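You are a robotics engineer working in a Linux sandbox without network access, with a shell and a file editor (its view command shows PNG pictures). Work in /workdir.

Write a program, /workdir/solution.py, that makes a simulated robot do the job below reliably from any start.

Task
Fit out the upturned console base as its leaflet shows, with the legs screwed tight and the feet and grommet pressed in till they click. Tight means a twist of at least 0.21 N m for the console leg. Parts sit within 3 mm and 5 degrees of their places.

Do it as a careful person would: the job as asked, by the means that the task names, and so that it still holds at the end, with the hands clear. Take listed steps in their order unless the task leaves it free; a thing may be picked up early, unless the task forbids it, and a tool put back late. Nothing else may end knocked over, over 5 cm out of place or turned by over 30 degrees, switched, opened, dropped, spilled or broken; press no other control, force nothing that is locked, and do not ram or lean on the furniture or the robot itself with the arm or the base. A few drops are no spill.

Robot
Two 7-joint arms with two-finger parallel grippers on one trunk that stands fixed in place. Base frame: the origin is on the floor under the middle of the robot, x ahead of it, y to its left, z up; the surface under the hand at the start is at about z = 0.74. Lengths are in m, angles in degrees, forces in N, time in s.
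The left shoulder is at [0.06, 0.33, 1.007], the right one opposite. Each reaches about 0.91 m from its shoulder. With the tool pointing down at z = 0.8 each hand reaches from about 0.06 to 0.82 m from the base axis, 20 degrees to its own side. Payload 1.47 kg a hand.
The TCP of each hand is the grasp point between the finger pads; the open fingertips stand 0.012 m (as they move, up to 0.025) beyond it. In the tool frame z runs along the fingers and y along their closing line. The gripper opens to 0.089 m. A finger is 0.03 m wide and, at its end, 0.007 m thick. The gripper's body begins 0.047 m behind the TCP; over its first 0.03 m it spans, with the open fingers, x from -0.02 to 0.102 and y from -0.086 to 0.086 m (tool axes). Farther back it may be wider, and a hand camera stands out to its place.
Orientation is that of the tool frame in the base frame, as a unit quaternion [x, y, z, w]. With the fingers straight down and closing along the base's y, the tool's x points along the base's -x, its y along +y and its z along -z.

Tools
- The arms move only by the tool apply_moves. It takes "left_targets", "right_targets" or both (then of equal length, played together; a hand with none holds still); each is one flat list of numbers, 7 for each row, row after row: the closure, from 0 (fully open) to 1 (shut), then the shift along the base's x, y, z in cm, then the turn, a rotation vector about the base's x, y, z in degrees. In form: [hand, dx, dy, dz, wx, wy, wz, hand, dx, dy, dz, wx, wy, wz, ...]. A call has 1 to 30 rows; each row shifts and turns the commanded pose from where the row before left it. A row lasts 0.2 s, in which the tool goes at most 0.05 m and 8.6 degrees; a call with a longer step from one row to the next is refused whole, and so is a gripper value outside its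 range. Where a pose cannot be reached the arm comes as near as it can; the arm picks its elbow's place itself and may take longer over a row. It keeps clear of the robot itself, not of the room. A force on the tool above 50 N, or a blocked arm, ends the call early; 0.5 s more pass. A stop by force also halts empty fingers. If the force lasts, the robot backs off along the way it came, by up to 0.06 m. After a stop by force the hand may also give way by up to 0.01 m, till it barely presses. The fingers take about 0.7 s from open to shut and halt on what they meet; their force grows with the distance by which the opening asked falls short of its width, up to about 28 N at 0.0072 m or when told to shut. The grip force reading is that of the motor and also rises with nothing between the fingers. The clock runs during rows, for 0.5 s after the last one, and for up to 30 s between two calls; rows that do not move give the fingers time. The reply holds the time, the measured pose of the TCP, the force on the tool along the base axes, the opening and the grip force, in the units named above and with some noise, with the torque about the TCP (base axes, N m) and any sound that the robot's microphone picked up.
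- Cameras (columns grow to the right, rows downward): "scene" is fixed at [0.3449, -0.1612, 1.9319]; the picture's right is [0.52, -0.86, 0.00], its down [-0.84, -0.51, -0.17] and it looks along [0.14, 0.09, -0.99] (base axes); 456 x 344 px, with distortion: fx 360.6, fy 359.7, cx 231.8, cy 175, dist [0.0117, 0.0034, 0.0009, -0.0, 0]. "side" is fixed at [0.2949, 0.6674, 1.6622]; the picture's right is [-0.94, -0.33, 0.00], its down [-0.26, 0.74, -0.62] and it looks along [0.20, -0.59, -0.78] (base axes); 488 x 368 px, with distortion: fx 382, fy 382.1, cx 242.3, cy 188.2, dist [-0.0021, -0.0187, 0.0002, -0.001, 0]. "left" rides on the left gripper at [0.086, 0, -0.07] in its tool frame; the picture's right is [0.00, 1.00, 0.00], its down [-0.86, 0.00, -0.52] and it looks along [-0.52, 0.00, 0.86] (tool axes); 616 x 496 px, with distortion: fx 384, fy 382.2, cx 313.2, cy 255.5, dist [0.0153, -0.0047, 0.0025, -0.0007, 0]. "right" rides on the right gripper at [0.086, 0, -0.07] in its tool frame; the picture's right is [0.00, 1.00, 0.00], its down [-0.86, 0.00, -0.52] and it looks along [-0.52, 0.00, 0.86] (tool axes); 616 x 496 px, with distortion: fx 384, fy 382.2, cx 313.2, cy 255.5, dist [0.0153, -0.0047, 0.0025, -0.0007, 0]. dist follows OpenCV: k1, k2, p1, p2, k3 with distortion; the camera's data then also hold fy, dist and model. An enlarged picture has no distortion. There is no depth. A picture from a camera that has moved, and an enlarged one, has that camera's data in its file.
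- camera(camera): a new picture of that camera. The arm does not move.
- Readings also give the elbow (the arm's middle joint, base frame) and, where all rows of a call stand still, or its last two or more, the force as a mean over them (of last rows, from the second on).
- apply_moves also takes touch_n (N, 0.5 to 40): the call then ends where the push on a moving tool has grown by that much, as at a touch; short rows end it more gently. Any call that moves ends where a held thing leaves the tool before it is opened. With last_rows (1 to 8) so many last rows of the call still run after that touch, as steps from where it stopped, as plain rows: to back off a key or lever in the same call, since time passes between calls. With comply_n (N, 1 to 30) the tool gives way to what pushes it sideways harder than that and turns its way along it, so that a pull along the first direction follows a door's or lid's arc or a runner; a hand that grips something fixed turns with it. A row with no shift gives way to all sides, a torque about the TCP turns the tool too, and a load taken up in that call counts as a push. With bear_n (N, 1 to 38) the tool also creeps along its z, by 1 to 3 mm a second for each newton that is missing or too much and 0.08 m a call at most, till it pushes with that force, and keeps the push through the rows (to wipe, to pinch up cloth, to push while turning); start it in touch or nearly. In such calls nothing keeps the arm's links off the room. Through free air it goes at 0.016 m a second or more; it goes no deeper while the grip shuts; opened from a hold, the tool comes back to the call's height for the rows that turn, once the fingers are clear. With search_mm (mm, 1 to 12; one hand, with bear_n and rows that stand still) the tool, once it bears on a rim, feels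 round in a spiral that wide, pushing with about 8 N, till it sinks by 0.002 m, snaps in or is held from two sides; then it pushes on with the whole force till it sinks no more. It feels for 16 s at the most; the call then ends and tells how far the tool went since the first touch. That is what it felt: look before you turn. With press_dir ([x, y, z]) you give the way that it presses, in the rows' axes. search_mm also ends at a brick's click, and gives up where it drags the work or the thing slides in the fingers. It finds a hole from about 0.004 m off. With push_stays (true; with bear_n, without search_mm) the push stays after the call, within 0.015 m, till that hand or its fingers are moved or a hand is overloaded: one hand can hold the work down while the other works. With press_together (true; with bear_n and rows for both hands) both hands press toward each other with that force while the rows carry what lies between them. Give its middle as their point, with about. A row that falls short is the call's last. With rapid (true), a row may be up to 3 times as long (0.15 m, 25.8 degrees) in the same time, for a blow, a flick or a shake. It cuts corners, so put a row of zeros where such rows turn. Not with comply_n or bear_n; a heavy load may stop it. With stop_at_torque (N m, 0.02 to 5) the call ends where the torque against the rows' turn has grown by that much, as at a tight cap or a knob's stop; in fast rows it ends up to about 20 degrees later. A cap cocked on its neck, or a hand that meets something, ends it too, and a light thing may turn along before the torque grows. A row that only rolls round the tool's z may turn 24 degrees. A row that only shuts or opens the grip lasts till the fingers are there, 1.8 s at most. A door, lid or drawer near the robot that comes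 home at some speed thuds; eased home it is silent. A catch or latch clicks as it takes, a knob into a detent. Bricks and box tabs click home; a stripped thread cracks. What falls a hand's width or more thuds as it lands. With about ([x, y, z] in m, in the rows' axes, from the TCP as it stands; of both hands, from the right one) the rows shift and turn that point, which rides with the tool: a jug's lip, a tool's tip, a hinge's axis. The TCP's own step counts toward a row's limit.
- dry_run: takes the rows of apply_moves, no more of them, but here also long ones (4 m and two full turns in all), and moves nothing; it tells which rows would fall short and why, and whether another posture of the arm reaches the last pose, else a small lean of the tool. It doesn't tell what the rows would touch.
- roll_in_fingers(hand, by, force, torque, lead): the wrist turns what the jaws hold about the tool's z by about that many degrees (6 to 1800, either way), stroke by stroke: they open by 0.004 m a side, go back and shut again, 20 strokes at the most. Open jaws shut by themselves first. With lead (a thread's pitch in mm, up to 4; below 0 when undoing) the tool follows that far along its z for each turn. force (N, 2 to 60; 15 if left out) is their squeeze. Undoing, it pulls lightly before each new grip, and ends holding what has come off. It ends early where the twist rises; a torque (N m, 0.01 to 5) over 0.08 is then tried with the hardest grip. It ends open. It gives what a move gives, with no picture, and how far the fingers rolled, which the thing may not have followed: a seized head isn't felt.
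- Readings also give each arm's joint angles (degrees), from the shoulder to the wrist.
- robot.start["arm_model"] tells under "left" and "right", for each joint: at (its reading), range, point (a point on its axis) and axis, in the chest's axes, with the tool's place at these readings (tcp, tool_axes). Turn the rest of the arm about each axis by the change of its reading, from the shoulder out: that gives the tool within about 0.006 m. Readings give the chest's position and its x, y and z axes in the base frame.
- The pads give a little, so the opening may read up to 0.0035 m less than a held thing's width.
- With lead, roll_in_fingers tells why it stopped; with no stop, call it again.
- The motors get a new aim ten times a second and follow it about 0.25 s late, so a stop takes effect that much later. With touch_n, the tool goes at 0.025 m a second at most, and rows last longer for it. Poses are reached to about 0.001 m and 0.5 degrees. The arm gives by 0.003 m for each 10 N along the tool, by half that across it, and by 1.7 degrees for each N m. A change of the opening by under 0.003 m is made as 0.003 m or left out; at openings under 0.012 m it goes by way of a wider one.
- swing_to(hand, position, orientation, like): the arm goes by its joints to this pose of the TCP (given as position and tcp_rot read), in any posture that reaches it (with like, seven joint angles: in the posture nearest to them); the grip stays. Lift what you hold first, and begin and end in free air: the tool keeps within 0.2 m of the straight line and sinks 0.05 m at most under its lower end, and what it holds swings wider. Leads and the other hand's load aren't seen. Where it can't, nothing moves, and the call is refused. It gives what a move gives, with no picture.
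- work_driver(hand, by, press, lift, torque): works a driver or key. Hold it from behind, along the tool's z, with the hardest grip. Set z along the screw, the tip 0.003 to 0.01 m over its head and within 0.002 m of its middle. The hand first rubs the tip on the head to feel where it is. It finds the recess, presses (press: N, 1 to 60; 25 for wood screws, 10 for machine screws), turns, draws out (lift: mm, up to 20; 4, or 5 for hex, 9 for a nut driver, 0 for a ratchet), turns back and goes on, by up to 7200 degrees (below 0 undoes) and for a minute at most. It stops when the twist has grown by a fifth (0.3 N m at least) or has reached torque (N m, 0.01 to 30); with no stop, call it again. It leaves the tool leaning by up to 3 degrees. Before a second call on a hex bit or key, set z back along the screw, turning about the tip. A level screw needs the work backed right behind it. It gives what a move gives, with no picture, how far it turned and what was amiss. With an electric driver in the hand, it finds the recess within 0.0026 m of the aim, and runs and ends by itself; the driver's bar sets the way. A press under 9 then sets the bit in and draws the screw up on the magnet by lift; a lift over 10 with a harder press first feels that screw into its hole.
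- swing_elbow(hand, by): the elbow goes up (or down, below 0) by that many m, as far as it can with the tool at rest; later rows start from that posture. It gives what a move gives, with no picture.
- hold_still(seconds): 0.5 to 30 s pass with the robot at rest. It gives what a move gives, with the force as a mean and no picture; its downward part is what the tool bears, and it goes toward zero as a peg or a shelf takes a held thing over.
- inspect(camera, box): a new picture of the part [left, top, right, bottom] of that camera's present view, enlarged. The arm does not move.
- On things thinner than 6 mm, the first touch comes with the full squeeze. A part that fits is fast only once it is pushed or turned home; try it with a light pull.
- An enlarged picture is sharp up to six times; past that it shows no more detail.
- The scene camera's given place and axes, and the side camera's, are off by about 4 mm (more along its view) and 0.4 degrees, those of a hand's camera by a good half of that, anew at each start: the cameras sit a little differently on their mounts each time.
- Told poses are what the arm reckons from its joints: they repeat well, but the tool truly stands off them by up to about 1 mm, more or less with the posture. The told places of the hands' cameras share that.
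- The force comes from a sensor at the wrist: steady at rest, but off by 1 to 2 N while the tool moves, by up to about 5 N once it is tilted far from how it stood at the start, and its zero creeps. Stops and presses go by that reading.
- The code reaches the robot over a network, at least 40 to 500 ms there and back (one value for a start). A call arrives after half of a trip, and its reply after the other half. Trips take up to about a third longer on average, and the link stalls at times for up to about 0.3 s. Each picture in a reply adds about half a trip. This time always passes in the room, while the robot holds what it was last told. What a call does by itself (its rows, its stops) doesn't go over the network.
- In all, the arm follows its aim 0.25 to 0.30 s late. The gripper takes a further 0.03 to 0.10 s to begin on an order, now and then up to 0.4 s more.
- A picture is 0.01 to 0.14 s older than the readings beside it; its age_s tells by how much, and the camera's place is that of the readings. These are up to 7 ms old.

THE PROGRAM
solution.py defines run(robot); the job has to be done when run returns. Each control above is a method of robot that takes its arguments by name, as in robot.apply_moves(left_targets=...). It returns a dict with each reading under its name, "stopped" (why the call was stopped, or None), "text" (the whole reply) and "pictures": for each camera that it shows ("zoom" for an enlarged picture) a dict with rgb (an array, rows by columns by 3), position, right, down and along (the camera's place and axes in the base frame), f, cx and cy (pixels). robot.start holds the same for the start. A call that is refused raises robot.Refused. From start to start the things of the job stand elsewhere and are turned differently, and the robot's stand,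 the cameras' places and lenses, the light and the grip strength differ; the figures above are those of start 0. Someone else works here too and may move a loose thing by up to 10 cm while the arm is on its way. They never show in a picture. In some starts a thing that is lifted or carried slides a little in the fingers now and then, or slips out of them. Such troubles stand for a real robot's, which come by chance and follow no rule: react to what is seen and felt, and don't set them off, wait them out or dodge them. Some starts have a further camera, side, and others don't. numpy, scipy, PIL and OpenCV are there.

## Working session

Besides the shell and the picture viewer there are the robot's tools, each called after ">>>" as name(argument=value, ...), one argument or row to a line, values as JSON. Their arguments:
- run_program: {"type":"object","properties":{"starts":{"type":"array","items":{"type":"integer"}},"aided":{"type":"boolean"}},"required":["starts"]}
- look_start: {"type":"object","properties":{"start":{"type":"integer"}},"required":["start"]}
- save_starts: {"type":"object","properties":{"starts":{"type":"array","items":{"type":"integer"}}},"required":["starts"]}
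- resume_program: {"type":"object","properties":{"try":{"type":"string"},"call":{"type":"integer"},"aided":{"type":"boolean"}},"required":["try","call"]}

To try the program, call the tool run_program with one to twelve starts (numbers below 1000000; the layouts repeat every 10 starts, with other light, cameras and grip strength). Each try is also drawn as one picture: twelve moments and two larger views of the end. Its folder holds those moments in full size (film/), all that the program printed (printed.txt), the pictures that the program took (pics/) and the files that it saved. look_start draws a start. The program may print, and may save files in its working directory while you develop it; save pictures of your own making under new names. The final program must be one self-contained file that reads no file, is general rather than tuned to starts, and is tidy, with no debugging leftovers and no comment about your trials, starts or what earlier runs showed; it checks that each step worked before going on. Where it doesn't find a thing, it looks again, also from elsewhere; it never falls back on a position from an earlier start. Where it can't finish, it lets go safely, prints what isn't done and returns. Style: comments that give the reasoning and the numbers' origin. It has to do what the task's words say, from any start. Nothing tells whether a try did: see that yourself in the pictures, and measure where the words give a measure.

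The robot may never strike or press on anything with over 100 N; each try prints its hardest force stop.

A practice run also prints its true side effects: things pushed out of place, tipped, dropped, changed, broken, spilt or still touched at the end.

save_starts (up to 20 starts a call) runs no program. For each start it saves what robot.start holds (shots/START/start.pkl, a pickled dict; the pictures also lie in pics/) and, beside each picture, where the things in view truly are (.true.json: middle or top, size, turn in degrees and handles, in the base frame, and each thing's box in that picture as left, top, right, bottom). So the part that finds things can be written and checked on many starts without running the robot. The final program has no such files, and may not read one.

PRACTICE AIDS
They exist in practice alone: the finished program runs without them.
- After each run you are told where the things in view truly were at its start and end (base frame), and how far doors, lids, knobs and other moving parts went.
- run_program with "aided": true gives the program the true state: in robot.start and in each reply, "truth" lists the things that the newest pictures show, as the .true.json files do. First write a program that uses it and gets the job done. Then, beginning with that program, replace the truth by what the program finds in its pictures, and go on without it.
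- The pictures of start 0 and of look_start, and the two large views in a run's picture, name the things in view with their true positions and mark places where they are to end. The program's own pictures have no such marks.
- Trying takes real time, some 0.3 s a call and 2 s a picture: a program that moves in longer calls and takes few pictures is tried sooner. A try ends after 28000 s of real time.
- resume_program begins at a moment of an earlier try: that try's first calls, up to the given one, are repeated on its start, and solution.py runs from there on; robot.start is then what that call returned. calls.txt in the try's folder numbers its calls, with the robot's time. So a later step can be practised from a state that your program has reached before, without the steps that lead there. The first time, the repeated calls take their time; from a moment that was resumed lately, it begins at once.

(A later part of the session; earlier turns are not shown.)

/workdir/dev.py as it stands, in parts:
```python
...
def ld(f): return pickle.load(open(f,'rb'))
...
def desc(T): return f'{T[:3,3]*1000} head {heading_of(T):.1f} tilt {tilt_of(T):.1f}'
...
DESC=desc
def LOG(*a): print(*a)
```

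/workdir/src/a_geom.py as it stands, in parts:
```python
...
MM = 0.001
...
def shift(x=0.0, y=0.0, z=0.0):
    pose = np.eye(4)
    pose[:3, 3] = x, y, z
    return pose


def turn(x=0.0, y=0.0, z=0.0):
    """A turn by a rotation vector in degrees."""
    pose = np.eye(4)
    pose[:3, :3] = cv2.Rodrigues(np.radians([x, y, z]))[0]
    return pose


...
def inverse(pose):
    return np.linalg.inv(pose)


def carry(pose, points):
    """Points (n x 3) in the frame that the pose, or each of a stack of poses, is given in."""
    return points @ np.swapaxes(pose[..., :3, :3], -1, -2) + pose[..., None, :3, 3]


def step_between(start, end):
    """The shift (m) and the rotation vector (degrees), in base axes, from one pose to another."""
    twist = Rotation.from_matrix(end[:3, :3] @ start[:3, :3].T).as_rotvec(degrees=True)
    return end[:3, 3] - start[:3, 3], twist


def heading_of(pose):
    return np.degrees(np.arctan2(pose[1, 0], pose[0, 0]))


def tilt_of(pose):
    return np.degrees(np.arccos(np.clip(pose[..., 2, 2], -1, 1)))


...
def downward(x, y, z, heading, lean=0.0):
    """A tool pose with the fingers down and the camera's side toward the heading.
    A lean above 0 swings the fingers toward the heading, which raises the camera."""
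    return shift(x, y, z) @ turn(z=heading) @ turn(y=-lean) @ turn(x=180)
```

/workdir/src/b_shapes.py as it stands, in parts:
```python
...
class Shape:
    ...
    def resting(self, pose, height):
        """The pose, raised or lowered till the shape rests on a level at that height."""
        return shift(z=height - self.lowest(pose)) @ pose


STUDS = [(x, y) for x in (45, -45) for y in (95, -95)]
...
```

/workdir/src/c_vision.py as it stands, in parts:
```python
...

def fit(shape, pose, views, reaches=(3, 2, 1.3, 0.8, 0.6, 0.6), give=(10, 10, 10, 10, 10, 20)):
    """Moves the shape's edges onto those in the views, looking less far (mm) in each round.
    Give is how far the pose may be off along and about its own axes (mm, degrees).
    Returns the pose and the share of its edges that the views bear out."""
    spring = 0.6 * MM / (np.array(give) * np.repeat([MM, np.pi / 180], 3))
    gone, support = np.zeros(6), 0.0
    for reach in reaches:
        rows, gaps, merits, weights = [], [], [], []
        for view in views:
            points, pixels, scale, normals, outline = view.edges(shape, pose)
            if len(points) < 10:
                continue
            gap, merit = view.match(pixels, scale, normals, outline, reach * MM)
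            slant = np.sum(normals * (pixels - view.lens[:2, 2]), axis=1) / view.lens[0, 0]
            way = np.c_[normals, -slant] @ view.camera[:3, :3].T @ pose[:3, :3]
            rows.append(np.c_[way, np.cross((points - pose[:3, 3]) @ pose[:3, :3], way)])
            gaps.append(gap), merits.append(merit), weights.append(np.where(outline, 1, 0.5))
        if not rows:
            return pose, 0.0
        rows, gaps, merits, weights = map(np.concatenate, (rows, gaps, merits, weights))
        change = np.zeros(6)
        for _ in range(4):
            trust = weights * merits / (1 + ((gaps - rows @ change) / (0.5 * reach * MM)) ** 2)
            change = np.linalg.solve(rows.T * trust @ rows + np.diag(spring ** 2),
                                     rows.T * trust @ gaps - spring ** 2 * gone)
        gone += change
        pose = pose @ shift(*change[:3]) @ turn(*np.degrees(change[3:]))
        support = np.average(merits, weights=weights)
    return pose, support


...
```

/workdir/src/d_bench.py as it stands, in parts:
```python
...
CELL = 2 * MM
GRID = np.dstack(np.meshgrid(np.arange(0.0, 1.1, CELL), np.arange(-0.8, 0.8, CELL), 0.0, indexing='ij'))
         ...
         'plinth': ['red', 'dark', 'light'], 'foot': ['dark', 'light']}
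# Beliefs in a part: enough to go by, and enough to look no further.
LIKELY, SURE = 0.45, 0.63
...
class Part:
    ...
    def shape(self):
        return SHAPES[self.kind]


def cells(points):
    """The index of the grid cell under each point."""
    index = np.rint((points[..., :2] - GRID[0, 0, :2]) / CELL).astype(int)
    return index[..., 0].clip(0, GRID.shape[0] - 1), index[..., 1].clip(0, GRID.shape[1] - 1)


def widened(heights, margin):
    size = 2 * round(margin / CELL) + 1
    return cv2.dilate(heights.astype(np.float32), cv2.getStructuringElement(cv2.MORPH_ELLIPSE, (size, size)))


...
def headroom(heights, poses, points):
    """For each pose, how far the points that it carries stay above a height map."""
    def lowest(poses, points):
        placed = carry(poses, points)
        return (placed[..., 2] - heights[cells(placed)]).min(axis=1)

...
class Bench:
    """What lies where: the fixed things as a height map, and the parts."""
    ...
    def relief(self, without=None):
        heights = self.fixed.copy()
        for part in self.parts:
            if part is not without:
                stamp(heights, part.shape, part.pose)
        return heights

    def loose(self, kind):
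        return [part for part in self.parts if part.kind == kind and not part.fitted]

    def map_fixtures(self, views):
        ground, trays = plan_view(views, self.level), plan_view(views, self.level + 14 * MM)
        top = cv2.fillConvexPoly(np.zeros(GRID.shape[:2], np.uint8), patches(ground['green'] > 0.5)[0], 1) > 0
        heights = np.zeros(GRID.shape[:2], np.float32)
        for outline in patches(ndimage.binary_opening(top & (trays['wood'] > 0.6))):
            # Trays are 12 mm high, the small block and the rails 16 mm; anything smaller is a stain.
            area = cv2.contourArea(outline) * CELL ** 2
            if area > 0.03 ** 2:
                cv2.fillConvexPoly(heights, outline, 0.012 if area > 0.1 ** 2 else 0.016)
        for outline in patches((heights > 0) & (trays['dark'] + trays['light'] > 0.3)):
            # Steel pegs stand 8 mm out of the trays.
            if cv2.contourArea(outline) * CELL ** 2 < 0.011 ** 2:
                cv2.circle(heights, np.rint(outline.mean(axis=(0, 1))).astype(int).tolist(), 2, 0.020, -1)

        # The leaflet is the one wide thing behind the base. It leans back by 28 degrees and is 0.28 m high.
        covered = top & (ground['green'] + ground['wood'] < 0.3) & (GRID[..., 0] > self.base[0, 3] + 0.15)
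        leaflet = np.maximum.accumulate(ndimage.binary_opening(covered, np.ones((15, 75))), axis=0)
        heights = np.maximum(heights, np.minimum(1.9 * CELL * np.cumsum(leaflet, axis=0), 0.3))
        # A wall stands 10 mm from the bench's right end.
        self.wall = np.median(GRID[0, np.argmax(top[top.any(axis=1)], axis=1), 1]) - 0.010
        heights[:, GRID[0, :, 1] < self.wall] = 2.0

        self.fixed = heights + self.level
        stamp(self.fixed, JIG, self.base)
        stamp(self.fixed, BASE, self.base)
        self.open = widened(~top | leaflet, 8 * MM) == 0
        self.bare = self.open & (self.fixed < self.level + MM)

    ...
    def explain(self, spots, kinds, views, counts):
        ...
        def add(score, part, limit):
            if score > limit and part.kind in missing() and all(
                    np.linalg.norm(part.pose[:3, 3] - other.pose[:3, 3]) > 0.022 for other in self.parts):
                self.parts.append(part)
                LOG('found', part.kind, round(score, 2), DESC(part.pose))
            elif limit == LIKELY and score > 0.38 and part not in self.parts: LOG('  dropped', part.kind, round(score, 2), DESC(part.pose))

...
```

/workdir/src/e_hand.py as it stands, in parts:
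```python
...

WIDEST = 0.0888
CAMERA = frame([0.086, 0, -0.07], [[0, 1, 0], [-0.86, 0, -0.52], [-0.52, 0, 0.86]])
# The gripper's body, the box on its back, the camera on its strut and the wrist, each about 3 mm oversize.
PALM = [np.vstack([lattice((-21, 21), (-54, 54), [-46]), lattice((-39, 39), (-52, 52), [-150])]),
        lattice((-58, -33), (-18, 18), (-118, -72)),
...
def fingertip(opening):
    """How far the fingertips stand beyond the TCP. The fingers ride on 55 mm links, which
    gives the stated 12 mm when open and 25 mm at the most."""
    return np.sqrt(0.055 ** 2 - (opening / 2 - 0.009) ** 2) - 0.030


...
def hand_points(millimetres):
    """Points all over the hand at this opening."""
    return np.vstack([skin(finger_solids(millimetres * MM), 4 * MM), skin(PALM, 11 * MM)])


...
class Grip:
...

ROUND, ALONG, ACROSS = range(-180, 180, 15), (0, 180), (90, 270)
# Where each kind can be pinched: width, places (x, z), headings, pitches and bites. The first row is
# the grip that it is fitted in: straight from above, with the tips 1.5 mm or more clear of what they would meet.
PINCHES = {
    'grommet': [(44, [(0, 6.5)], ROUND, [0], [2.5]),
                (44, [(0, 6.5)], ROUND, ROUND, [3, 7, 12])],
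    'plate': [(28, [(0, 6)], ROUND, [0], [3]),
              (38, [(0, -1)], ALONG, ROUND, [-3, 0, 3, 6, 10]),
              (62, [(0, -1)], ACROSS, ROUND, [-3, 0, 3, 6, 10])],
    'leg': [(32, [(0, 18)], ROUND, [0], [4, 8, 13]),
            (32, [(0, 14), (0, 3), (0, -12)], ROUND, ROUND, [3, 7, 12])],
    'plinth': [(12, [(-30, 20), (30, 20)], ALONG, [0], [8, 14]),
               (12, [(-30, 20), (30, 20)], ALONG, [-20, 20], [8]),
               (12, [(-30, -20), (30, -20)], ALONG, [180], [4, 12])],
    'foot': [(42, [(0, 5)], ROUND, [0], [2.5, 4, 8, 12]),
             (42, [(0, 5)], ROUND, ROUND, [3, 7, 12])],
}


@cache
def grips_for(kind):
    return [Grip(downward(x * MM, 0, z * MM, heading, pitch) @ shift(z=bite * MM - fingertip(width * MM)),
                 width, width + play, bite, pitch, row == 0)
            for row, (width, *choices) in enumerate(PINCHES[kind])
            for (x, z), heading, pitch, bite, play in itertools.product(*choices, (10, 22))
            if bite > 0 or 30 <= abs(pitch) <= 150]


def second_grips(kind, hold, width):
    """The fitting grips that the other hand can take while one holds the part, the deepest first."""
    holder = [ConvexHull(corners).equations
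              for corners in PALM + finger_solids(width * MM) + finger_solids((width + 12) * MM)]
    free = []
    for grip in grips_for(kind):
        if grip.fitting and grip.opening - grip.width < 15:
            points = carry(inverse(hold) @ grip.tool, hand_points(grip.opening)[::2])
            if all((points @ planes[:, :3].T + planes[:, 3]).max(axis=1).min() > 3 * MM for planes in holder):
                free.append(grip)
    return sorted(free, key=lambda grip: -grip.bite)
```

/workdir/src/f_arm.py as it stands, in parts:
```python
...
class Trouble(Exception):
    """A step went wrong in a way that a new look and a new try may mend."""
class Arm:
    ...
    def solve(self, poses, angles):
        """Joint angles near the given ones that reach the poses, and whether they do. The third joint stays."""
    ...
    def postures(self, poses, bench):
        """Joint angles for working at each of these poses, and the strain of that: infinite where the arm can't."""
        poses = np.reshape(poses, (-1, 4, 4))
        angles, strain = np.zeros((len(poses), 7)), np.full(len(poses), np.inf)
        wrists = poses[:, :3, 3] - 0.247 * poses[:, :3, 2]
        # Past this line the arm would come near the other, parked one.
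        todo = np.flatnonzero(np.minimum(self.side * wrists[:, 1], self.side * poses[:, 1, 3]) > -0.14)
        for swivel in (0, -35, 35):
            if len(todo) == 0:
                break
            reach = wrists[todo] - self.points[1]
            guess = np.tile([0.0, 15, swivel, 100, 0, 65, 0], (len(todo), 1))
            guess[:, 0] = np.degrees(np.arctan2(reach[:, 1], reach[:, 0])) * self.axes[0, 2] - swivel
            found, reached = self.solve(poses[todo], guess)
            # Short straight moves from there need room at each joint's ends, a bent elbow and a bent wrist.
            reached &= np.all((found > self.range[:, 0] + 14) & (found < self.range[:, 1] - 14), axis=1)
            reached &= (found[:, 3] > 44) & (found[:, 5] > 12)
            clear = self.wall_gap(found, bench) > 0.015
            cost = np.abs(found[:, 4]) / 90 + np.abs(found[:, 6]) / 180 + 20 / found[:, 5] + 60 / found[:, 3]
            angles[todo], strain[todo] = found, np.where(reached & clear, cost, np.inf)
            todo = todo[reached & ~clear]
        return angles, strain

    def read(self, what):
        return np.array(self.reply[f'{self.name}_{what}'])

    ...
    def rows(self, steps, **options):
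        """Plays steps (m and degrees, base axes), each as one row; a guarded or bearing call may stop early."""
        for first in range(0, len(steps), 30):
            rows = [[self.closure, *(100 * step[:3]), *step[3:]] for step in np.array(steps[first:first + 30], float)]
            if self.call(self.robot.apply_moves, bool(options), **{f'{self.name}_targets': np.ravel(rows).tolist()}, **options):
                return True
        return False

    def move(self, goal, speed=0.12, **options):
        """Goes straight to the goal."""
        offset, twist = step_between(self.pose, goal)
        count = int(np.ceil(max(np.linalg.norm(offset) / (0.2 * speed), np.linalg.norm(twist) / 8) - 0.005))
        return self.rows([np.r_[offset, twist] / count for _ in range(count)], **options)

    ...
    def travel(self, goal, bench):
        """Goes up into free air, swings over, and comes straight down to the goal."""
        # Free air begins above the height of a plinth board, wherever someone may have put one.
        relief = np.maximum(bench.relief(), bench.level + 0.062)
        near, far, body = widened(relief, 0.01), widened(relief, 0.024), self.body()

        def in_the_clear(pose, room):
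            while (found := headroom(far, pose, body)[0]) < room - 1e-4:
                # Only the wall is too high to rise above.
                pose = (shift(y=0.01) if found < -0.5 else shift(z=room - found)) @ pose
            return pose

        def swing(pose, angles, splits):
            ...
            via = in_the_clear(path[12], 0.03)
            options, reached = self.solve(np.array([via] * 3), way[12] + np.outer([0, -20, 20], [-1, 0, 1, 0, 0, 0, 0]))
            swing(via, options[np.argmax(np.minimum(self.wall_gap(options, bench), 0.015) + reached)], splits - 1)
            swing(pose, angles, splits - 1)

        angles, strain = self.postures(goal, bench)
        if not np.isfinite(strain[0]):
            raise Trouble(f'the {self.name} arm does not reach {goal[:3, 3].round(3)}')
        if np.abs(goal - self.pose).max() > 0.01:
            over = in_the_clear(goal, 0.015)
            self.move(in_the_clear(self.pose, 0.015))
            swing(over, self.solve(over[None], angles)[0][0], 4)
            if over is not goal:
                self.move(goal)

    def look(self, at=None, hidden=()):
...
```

View /workdir/v/a.png

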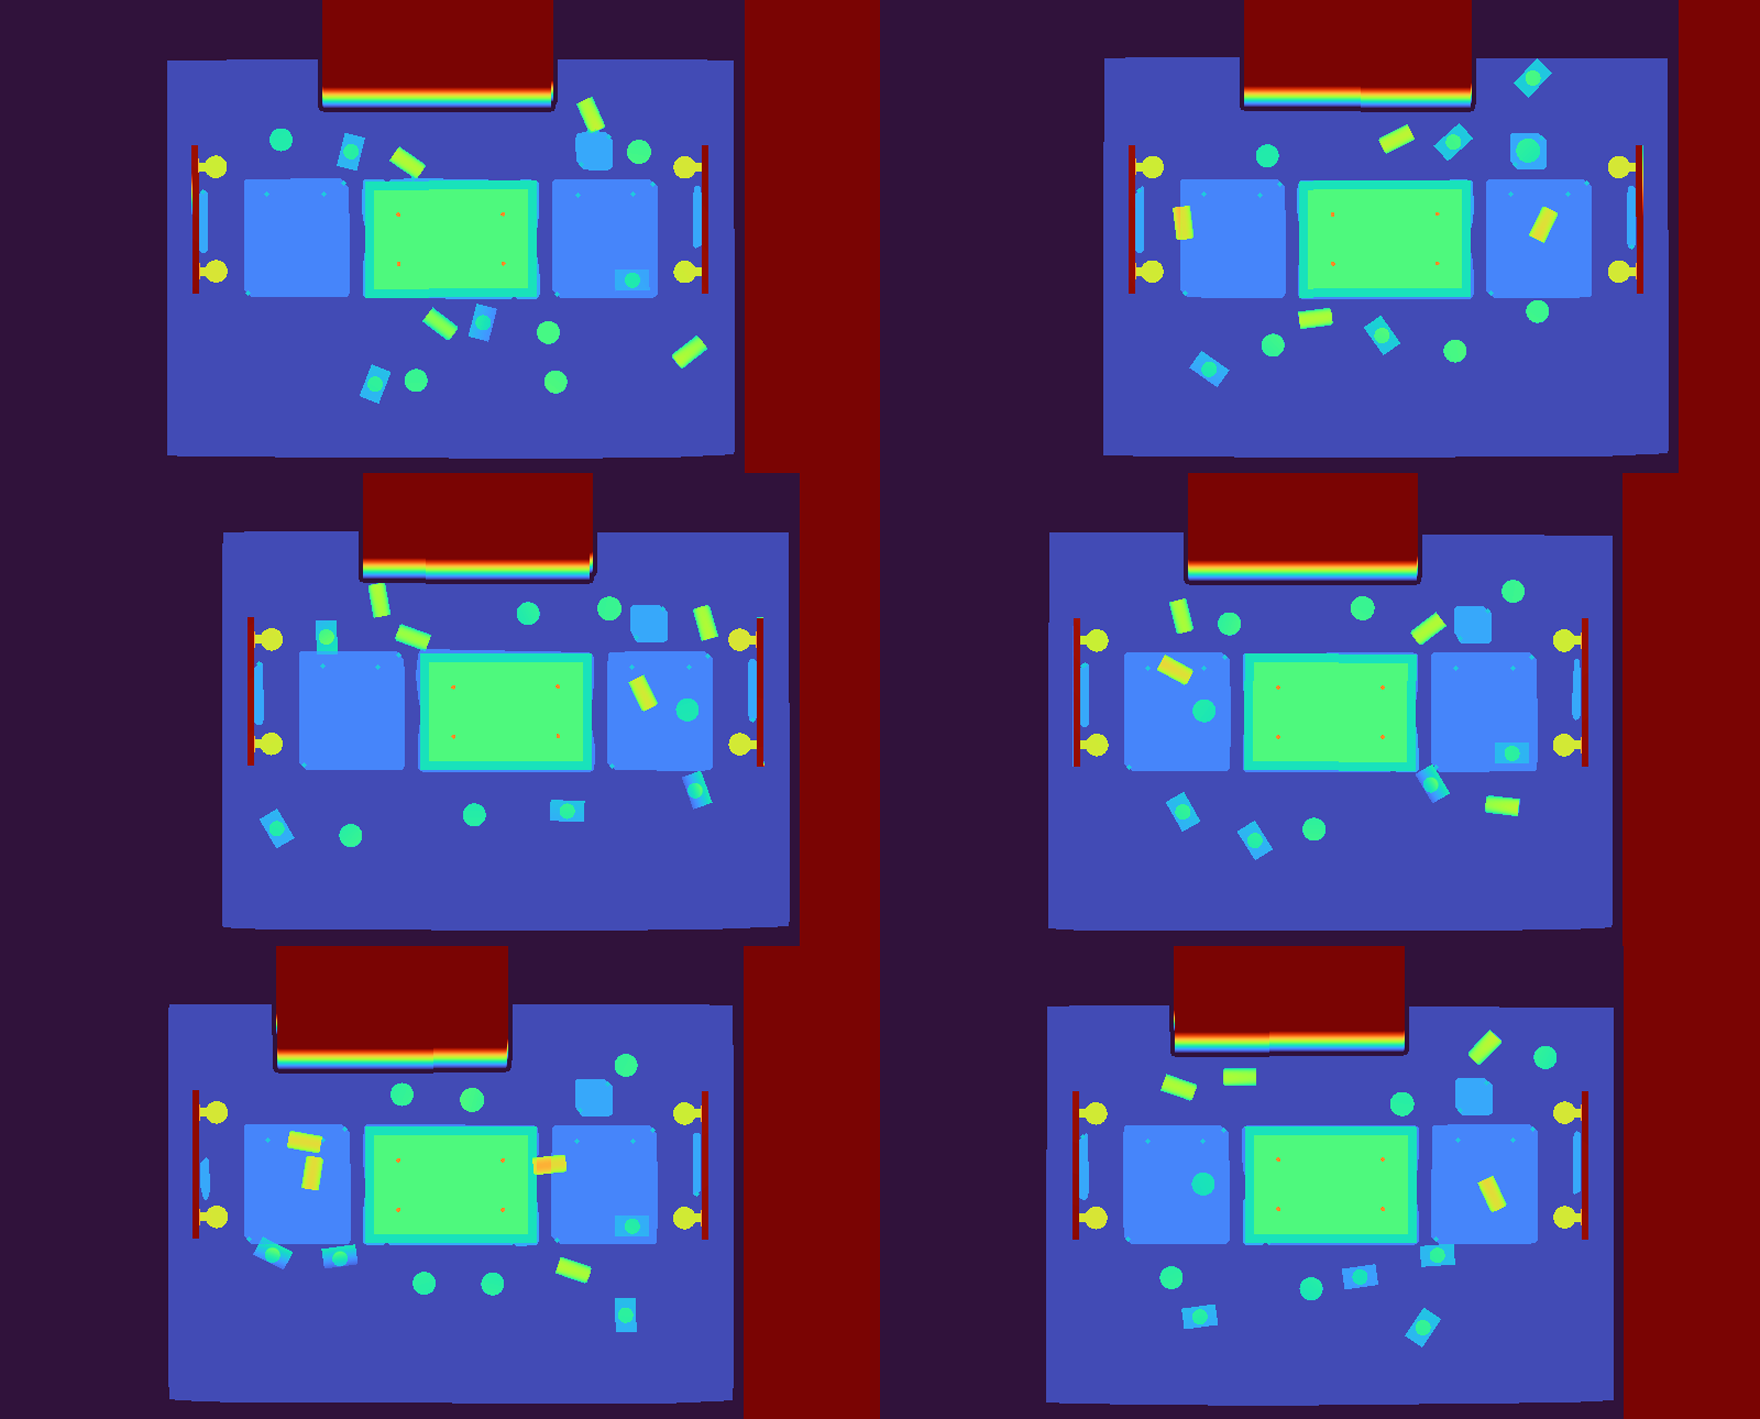

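```bash
cd /workdir; python - <<'E'
import re
def sub(f,a,b):
    s=open(f).read(); assert s.count(a)==1,(f,a,s.count(a)); open(f,'w').write(s.replace(a,b))
# fit about a pivot
f='src/c_vision.py'
sub(f,'''def fit(shape, pose, views, reaches=(3, 2, 1.3, 0.8, 0.6, 0.6), give=(10, 10, 10, 10, 10, 20)):
    """Moves the shape's edges onto those in the views, looking less far (mm) in each round.
    Give is how far the pose may be off along and about its own axes (mm, degrees).
    Returns the pose and the share of its edges that the views bear out."""''',
'''def fit(shape, pose, views, give, reaches=(3, 2, 1.3, 0.8, 0.6, 0.6), pivot=np.eye(4)):
    """Moves the shape's edges onto those in the views, looking less far (mm) in each round.
    Give is how far the pose may be off (mm, degrees) along and about the axes of the pivot, a frame
    on the shape. Returns the pose and the share of its edges that the views bear out."""''')
sub(f,'''        rows, gaps, merits, weights = [], [], [], []
''','''        hinge, rows, gaps, merits, weights = pose @ pivot, [], [], [], []
''')
sub(f,'''view.camera[:3, :3].T @ pose[:3, :3]
            rows.append(np.c_[way, np.cross((points - pose[:3, 3]) @ pose[:3, :3], way)])''','''view.camera[:3, :3].T @ hinge[:3, :3]
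            rows.append(np.c_[way, np.cross(carry(inverse(hinge), points), way)])''')
sub(f,'''pose = pose @ shift(*change[:3]) @ turn(*np.degrees(change[3:]))''','''pose = hinge @ shift(*change[:3]) @ turn(*np.degrees(change[3:])) @ inverse(pivot)''')
f='src/a_geom.py'
sub(f,'''def heading_of(pose):''','''def apart(one, other):
    """The distance (m) and the angle (degrees) between two poses."""
    return np.linalg.norm(step_between(one, other), axis=1)


def heading_of(pose):''')
f='src/e_hand.py'
s=open(f).read()
a=s.index('ROUND, ALONG, ACROSS');b=s.index('def second_grips')
s=s[:a]+'''ROUND, ALONG, ACROSS = range(-180, 180, 15), (0, 180), (90, 270)
RINGS = [(-95, 37.5, -3), (95, 37.5, -3)]
# Where each kind can be pinched: whether it can be fitted so, width, places, headings, pitches and bites.
# A part is fitted straight from above, with the tips 1.5 mm or more clear of what they would meet.
# A board is held off its middle, so that the camera sees a ring.
PINCHES = {
    'grommet': [(True, 44, [(0, 0, 6.5)], ROUND, [0], [2.5]),
                (False, 44, [(0, 0, 6.5)], ROUND, ROUND, [3, 7, 12])],
    'plate': [(True, 28, [(0, 0, 6)], ROUND, [0], [3]),
              (False, 38, [(0, 0, -1)], ALONG, ROUND, [-3, 0, 3, 6, 10]),
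              (False, 62, [(0, 0, -1)], ACROSS, ROUND, [-3, 0, 3, 6, 10])],
    'leg': [(True, 32, [(0, 0, 18)], ROUND, [0], [4, 8, 13]),
            (False, 32, [(0, 0, 14), (0, 0, 3), (0, 0, -12)], ROUND, ROUND, [3, 7, 12])],
    'plinth': [(True, 12, [(30, 0, 20)], [0], [0], [8, 14]),
               (True, 12, [(-30, 0, 20)], [180], [0], [8, 14]),
               (False, 12, [(-30, 0, 20), (30, 0, 20)], ALONG, [-20, 0, 20], [8]),
               (False, 12, [(-30, 0, -20), (30, 0, -20)], ALONG, [180], [4, 12]),
               (False, 41, RINGS, [90], range(-135, 0, 15), [7, 12]),
               (False, 41, RINGS, [270], range(15, 136, 15), [7, 12])],
    'foot': [(True, 42, [(0, 0, 5)], ROUND, [0], [2.5, 4, 8, 12]),
             (False, 42, [(0, 0, 5)], ROUND, ROUND, [3, 7, 12])],
}


@cache
def grips_for(kind):
    return [Grip(downward(*np.multiply(place, MM), heading, pitch) @ shift(z=bite * MM - fingertip(width * MM)),
                 width, width + play, bite, pitch, fitting)
            for fitting, width, *choices in PINCHES[kind]
            for place, heading, pitch, bite, play in itertools.product(*choices, (PLAY, 2 * PLAY))
            if bite > 0 or 30 <= abs(pitch) <= 150]


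'''+s[b:]
s=s.replace('''WIDEST = 0.0888
''','''WIDEST = 0.0888
# The jaws open at least this many mm wider than a part to pass over it.
PLAY = 10
''').replace('(width + 12) * MM','(width + PLAY) * MM').replace('grip.opening - grip.width < 15','grip.opening == grip.width + PLAY')
open(f,'w').write(s)
f='src/d_bench.py'
sub(f,'''    def map_fixtures(self, views):''','''    def settle(self, part):
        """Evens out the scatter of a fit: a part that is within 4 degrees of upright or level is so,
        and it does not sink into what it lies on. A round part's x is laid level."""
        axis, tilt = part.pose[:3, 2], tilt_of(part.pose)
        heading = np.degrees(np.arctan2(axis[0], -axis[1]))
        spin = 0 if part.kind not in SPINS else heading_of(turn(x=-tilt) @ turn(z=-heading) @ part.pose)
        square = 90 * round(tilt / 90)
        pose = shift(*part.pose[:3, 3]) @ turn(z=heading) @ turn(x=square if abs(tilt - square) < 4 else tilt) @ turn(z=spin)
        body = carry(pose, part.shape.solids[0])
        sunk = max(self.level - part.shape.lowest(pose), self.fixed[cells(body)].min() - body[:, 2].min())
        part.pose = shift(z=max(0, sunk - MM)) @ pose

    def map_fixtures(self, views):''')
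sub(f,'''                self.parts.append(part)
                LOG(''','''                self.settle(part)
                self.parts.append(part)
                LOG(''')
sub(f,'''# Beliefs in a part''','''# The turns about its own z that leave a part as it is; the other kinds are round.
SPINS = {'plate': (0, 180), 'plinth': (0,)}
# Beliefs in a part''')
f='src/f_arm.py'
sub(f,'''        # Past this line the arm would come near the other, parked one.
        todo = np.flatnonzero(np.minimum(self.side * wrists[:, 1], self.side * poses[:, 1, 3]) > -0.14)''','''        # Past these lines the arm would come near the other, parked one, or near the trunk.
        todo = np.flatnonzero((np.minimum(self.side * wrists[:, 1], self.side * poses[:, 1, 3]) > -0.14) & (wrists[:, 0] > 0.24))''')
sub(f,'''        if np.abs(goal - self.pose).max() > 0.01:
            over = in_the_clear(goal, 0.015)
            self.move(in_the_clear(self.pose, 0.015))
            swing(over, self.solve(over[None], angles)[0][0], 4)
            if over is not goal:
                self.move(goal)
''','''        if np.any(apart(self.pose, goal) > (0.06, 20)):
            over = in_the_clear(goal, 0.015)
            self.move(in_the_clear(self.pose, 0.015))
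            swing(over, self.solve(over[None], angles)[0][0], 4)
        self.move(goal)
''')
sub(f,'''"""Goes up into free air, swings over, and comes straight down to the goal."""''','''"""Goes up into free air, swings over, and comes down to the goal; goes straight if that is near."""''')
E
cat > src/g_plan.py <<'E'
# ---------------------------------------------------------------- planning

@dataclass(eq=False)
class Seat:
    kind: str
    place: np.ndarray  # the part's pose in the base's frame once it is home
    entry: float  # how far above that it begins to go in
    rest: float  # how far above that it stops until it is pressed or screwed
    fast: bool = False  # whether it has clicked or is tight

    def __str__(self):
        x, y = self.place[:2, 3]
        return ' '.join(['far'] * int(x > 0) + ['near'] * int(x < 0) + ['left'] * int(y > 0) + ['right'] * int(y < 0) + [self.kind])


def leaflet_seats():
    """The seats in the leaflet's order. The heights follow from the shapes: a plate's boss ends 14 mm above
    the base and a leg 60 mm above that; a leg has 5 mm of thread, and a click takes about 1.5 mm."""
    def over_studs(kind, height, entry, rest):
        return [Seat(kind, shift(x * MM, y * MM, height * MM) @ turn(z=90), entry * MM, rest * MM)
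                for x, y in sorted(STUDS, key=lambda stud: stud[1])]

    boards = [Seat('plinth', shift(side * 82.5 * MM, 0, 31 * MM) @ turn(z=side * 90), 51 * MM, 0) for side in (1, -1)]
    return ([Seat('grommet', shift(z=-2 * MM), 13 * MM, 1.5 * MM)] + over_studs('plate', 3.5, 24, 0)
            + over_studs('leg', 44, 10, 5) + boards + over_studs('foot', 75, 10, 1.5))


class Planner:
    """Chooses how to get a part to a seat. A gripped part goes on by one of three routes: into the seat,
    upright onto the bench to be gripped anew, or into the other hand."""

    def __init__(self, bench, arms, seat):
        self.bench, self.arms, self.seat, self.reliefs = bench, arms, seat, {}

    def crowding(self, tool, width, opening, without=None):
        """A cost for how near the hand comes to other things on its way in to this pose; infinite if it meets one."""
        if without not in self.reliefs:
            self.reliefs[without] = [widened(self.bench.relief(without), margin * MM) for margin in (2, 6, 10, 20)]
        way = [tool @ shift(z=-back) for back in (0, 0.015, 0.03, 0.05, 0.09)]
        for heights, cost in zip(self.reliefs[without], (np.inf, 3, 1, 0.3)):
            if headroom(heights, tool, hand_points(width))[0] < MM or headroom(heights, way, hand_points(opening)).min() < MM:
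                return cost
        return 0

    def easiest(self, poses, hands, costs=0.0, without=None):
        """Of these poses of a part, the one that is easiest for the hands (arm, hold, width) on it, or None."""
        poses = np.reshape(poses, (-1, 4, 4))
        costs = costs + sum(arm.postures(poses @ hold @ shift(z=-back), self.bench)[1] / 2
                            for arm, hold, _ in hands for back in (0, 0.06))
        least, best = np.inf, None
        for index in np.argsort(costs):
            if costs[index] >= least:
                break
            cost = costs[index] + sum(self.crowding(poses[index] @ hold, width, width + PLAY, without) for _, hold, width in hands)
            if cost < least:
                least, best = cost, poses[index]
        return best

    def into_seat(self, arm, part, hold, width):
        """The part's pose at home, turned as suits the arm."""
        home = arm.base @ self.seat.place
        # The bench's map and this arm's own reckoning differ a little in height.
        slack = shift(z=2 * MM)
        pose = self.easiest([slack @ home @ turn(z=spin) for spin in SPINS.get(self.seat.kind, ROUND)], [(arm, hold, width)], without=part)
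        return None if pose is None else inverse(slack) @ pose

    def onto_bench(self, arm, part, hold, width, lie=np.eye(4)):
        """A pose on a free spot of the bench, near the seat and in reach of an arm that serves the seat."""
        free = self.bench.bare & (self.bench.relief(part) < self.bench.level + MM)
        room = (ndimage.distance_transform_edt(free) * CELL)[::10, ::10]
        spots, room = GRID[::10, ::10][room > 0.035], room[room > 0.035]
        home = self.bench.base @ self.seat.place
        from_above = [downward(*spot[:2], self.bench.level + 0.07, 0) for spot in [home[:3, 3], *spots]]
        strains = np.array([other.postures(from_above, self.bench)[1] for other in self.arms])
        costs = np.min(strains[:, :1] + strains[:, 1:], axis=0) / 2
        costs += 4 * np.linalg.norm(spots[:, :2] - home[:2, 3], axis=1) - 40 * np.minimum(room, 0.07)

        ground, poses, fares = widened(~free, 0.012) * 2, [], []
        for index in np.argsort(costs)[:40]:
            turned = np.array([part.shape.resting(shift(*spots[index]) @ turn(z=spin) @ lie, self.bench.level) for spin in ROUND])
            fitting = turned[headroom(ground, turned, part.shape.surface) > 0]
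            poses, fares = poses + list(fitting), fares + [costs[index]] * len(fitting)
        return self.easiest(poses, [(arm, hold, width)], np.array(fares), part)

    def into_other_hand(self, arm, part, hold, width):
        """A pose between the arms at which the hands face each other evenly, and the other hand's grip."""
        other, = (one for one in self.arms if one is not arm)
        grips = second_grips(part.kind, hold, width)
        for grip in grips[::1 + len(grips) // 8]:
            facing = Rotation.align_vectors([[0, -arm.side, 0]], [hold[:3, 2] - grip.tool[:3, 2]])[0].as_rotvec(degrees=True)
            poses = [shift(0.42, 0, self.bench.level + height) @ turn(y=roll) @ turn(*facing)
                     for height in (0.14, 0.2) for roll in ROUND]
            pose = self.easiest(poses, [(arm, hold, width), (other, grip.tool, grip.width)], without=part)
            if pose is not None:
                return pose, other, grip
        return None

    def options(self, arm, part):
        """The grips that this arm reaches on the part, each with its routes and a first estimate of the cost."""
        grips = grips_for(part.kind)
        tools = part.pose @ np.array([grip.tool for grip in grips])
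        lean, slope = 180 - tilt_of(tools), np.degrees(np.arcsin(np.clip(np.abs(tools[:, 2, 1]), 0, 1)))
        usable = np.flatnonzero((lean < 65) & (slope < 40))
        strains = sum(arm.postures(tools[usable] @ shift(z=-back), self.bench)[1] / 2 for back in (0, 0.09))
        for index, strain in zip(usable, strains):
            grip = grips[index]
            cost = (strain + (lean[index] / 60) ** 2 + (slope[index] / 25) ** 2
                    - 0.12 * grip.bite - 0.03 * (grip.opening - grip.width))
            if grip.fitting:
                yield cost, grip, self.into_seat
            if abs(grip.pitch) <= 60:
                yield cost + 6 + (grip.pitch / 60) ** 2, grip, self.onto_bench
            if abs(grip.pitch) >= 75:
                yield cost + 11 - abs(grip.pitch) / 90, grip, self.into_other_hand

    def choose(self, arms, parts, bias):
        """The cheapest arm, part, grip and route. Bias adds a cost for a part and the tool's pose on it."""
        options = [(cost + bias(part, part.pose @ grip.tool), arm, part, grip, route)
                   for arm in arms for part in parts for cost, grip, route in self.options(arm, part) if cost < np.inf]
        least, best, works = np.inf, None, {}
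        for cost, arm, part, grip, route in sorted(options, key=lambda option: option[0]):
            if cost >= least:
                break
            # Grips that differ only by a turn about a round part's axis go on alike.
            case = arm, route, grip.width, tuple(grip.tool[slice(3) if part.kind in SPINS else 2].round(4).flat)
            if works.get(case, True):
                cost += self.crowding(part.pose @ grip.tool, grip.width, grip.opening, part)
                if cost < least and case not in works:
                    works[case] = route(arm, part, grip.tool, grip.width) is not None
                if cost < least and works[case]:
                    least, best = cost, (arm, part, grip, route)
        if best is None:
            raise Trouble(f'no {self.seat.kind} is ' + ('in reach' if parts else 'to be seen'))
        LOG('choose', self.seat, best[0].name, DESC(best[1].pose), best[3].__name__, f'cost {least:.1f}', GRIP(best[2], best[1]), len(works))
        return best


E
cat > p1.py <<'E'
# offline planner walk-through
import dev
from dev import *
class FakeRobot:
    def __init__(s,i): s.start=ld(f'shots/{i%10}/start.pkl')
def bench_of(R):
    b=ld(f'runs/006_start{R}/bench.pk');B=Bench(b['base']);B.fixed,B.bare,B.open=b['fixed'],b['bare'],b['open']
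    B.wall=GRID[0,(B.fixed[0]>1.5).sum(),1];B.parts=[Part(k,p) for k,p in b['parts']]
    for p in B.parts: B.settle(p)
    r=FakeRobot(int(R));arms=[Arm(r,'left'),Arm(r,'right')]
    for a in arms: a.base=B.base
    return B,arms
if __name__=='__main__':
  for R in sys.argv[1:]:
    B,arms=bench_of(R);print('==',R);log=[];dev.LOG=lambda *a: log.append(a)
    for seat in leaflet_seats():
        for k in range(4):
            t0=time.time();P=Planner(B,arms,seat)
            try: arm,part,grip,route=P.choose(arms,B.loose(seat.kind),lambda p,t:-2*abs(p.pose[1,3]))
            except Trouble as e: print('TROUBLE',seat,e,[desc(p.pose) for p in B.loose(seat.kind)]);break
            plan=route(arm,part,grip.tool,grip.width);n=route.__name__;x=''
            if n=='into_other_hand':
                pose,arm,grip=plan;x=f'meet z {pose[2,3]:.2f} bite {grip.bite}';plan=P.into_seat(arm,part,grip.tool,grip.width);n='into_seat'
                if plan is None: plan=P.onto_bench(arm,part,grip.tool,grip.width);n='onto_bench'
            if n=='onto_bench': x+=f' spot {plan[:2,3]}'
            if x or float(log[-1][5][5:])>2.5 or time.time()-t0>3: print(*log[-1][1:],x,f'{time.time()-t0:.1f}s')
            part.pose=plan
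            if n=='into_seat': part.fitted=True;break
E
cat >> dev.py <<'E'

def GRIP(g,p):
    T=p.pose@g.tool
    return f'w{g.width}/{g.opening} bite{g.bite} pitch{g.pitch} lean{180-tilt_of(T):.0f} slope{np.degrees(np.arcsin(T[2,1])):.0f} h{heading_of(T):.0f}'
E
timeout 550 python p1.py 20 21 2>&1 | cut -c1-220
```

```text
/workdir/src/f_arm.py:82: RuntimeWarning: divide by zero encountered in divide
  cost = np.abs(found[:, 4]) / 90 + np.abs(found[:, 6]) / 180 + 20 / found[:, 5] + 60 / found[:, 3]
== 20
far right leg right [ 378.62 -454.15  757.12] head -142.0 tilt 86.0 onto_bench cost 7.8 w32/52 bite3 pitch60 lean30 slope-15 h136 3  spot [ 0.4 -0.1] 1.7s
near right leg left [429.19  -2.08 755.04] head -37.4 tilt 90.0 onto_bench cost 8.0 w32/42 bite7 pitch60 lean30 slope0 h-127 2  spot [ 0.34 -0.08] 1.0s
far left leg right [ 809.08 -275.66  757.16] head -65.9 tilt 90.0 onto_bench cost 8.2 w32/52 bite7 pitch60 lean30 slope0 h-156 3  spot [0.38 0.12] 0.9s
near left leg left [722.71  57.67 756.55] head -34.8 tilt 90.0 into_other_hand cost 12.2 w32/42 bite7 pitch-75 lean15 slope0 h55 2 meet z 0.88 bite 8 0.6s
== 21
near right plate left [348.05 200.25 749.44] head 54.9 tilt 0.0 onto_bench cost 5.4 w62/82 bite6 pitch0 lean0 slope0 h-35 23  spot [ 0.4  -0.14] 0.5s
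far left plate right [ 760.6  -243.75  752.57] head 131.9 tilt 0.0 onto_bench cost 5.9 w62/82 bite6 pitch0 lean0 slope0 h42 3  spot [ 0.4 -0.1] 0.8s
near left plate right [ 877.1  -388.    753.02] head 136.7 tilt 0.0 onto_bench cost 12.1 w38/48 bite-3 pitch45 lean45 slope0 h-43 3  spot [ 0.4 -0.1] 0.7s
far right leg left [ 765.95 -140.09  757.6 ] head -153.5 tilt 90.0 onto_bench cost 8.2 w32/52 bite7 pitch-45 lean45 slope0 h-63 2  spot [ 0.34 -0.08] 1.1s
near right leg right [ 610.99 -407.52  767.53] head 63.9 tilt 90.0 into_other_hand cost 8.2 w32/52 bite12 pitch90 lean0 slope0 h-26 2 meet z 0.94 bite 13 spot [ 0.4  -0.14] 1.0s
far left leg left [613.56 247.51 766.69] head -82.9 tilt 90.0 into_other_hand cost 8.9 w32/52 bite12 pitch-90 lean0 slope0 h7 4 meet z 0.94 bite 13 0.9s
near left leg right [440.13   7.05 756.17] head 7.5 tilt 90.0 onto_bench cost 11.1 w32/42 bite7 pitch60 lean30 slope0 h-83 1  spot [ 0.4  -0.14] 0.7s
near left foot left [735.55  94.77 749.94] head 132.5 tilt 0.0 onto_bench cost 6.0 w42/62 bite7 pitch15 lean15 slope0 h-2 1  spot [ 0.4  -0.14] 0.5s
```

```bash
cd /workdir; cat > t7.py <<'E'
from p1 import *
B,arms=bench_of('21');a=arms[1];print(a.range.T)
for z in (0.777,0.82,0.867):
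  for x in (0.70,0.74,0.76,0.78,0.80):
    q,s=a.postures(downward(x,-0.243,z,0),B);print(x,z,q,s)
E
python t7.py 2>&1 | grep -v Warn
```

```text
[[-175. -116. -175.   -3. -175.  -95. -175.]
 [ 175.  118.  175.  181.  175.  178.  175.]]
0.7 0.777 [[ 7.73 47.    0.   80.11  0.01 52.89  7.72]] [1.17]
0.74 0.777 [[ 7.28 56.53  0.   62.97  0.01 60.5   7.27]] [1.32]
0.76 0.777 [[ 7.07 63.15  0.   50.91  0.01 65.94  7.06]] [1.52]
0.78 0.777 [[ 6.87 78.42  0.   22.84  0.01 78.66  6.87]] [inf]
0.8 0.777 [[ 6.69 87.05  0.    6.99  0.01 85.79  6.69]] [inf]
0.7 0.82 [[ 7.72 43.29  0.   79.04  0.01 57.67  7.72]] [1.15]
0.74 0.82 [[ 7.28 53.28  0.   61.55  0.01 65.17  7.27]] [1.32]
0.76 0.82 [[ 7.07 60.32  0.   48.94  0.01 70.74  7.06]] [1.55]
0.78 0.82 [[ 6.87 72.89  0.   26.06  0.01 80.99  6.87]] [inf]
0.8 0.82 [[ 6.69 85.21  0.    3.59  0.01 90.93  6.69]] [inf]
0.7 0.867 [[ 7.72 40.11  0.   76.42  0.01 63.47  7.72]] [1.14]
0.74 0.867 [[ 7.28 50.89  0.   57.99  0.01 71.12  7.27]] [1.36]
0.76 0.867 [[ 7.07 59.06  0.   43.53  0.01 77.41  7.07]] [inf]
0.78 0.867 [[ 6.87 82.25  0.    1.27  0.01 96.14  6.87]] [inf]
0.8 0.867 [[ 6.69 83.19  0.    0.    0.01 96.08  6.69]] [inf]
```

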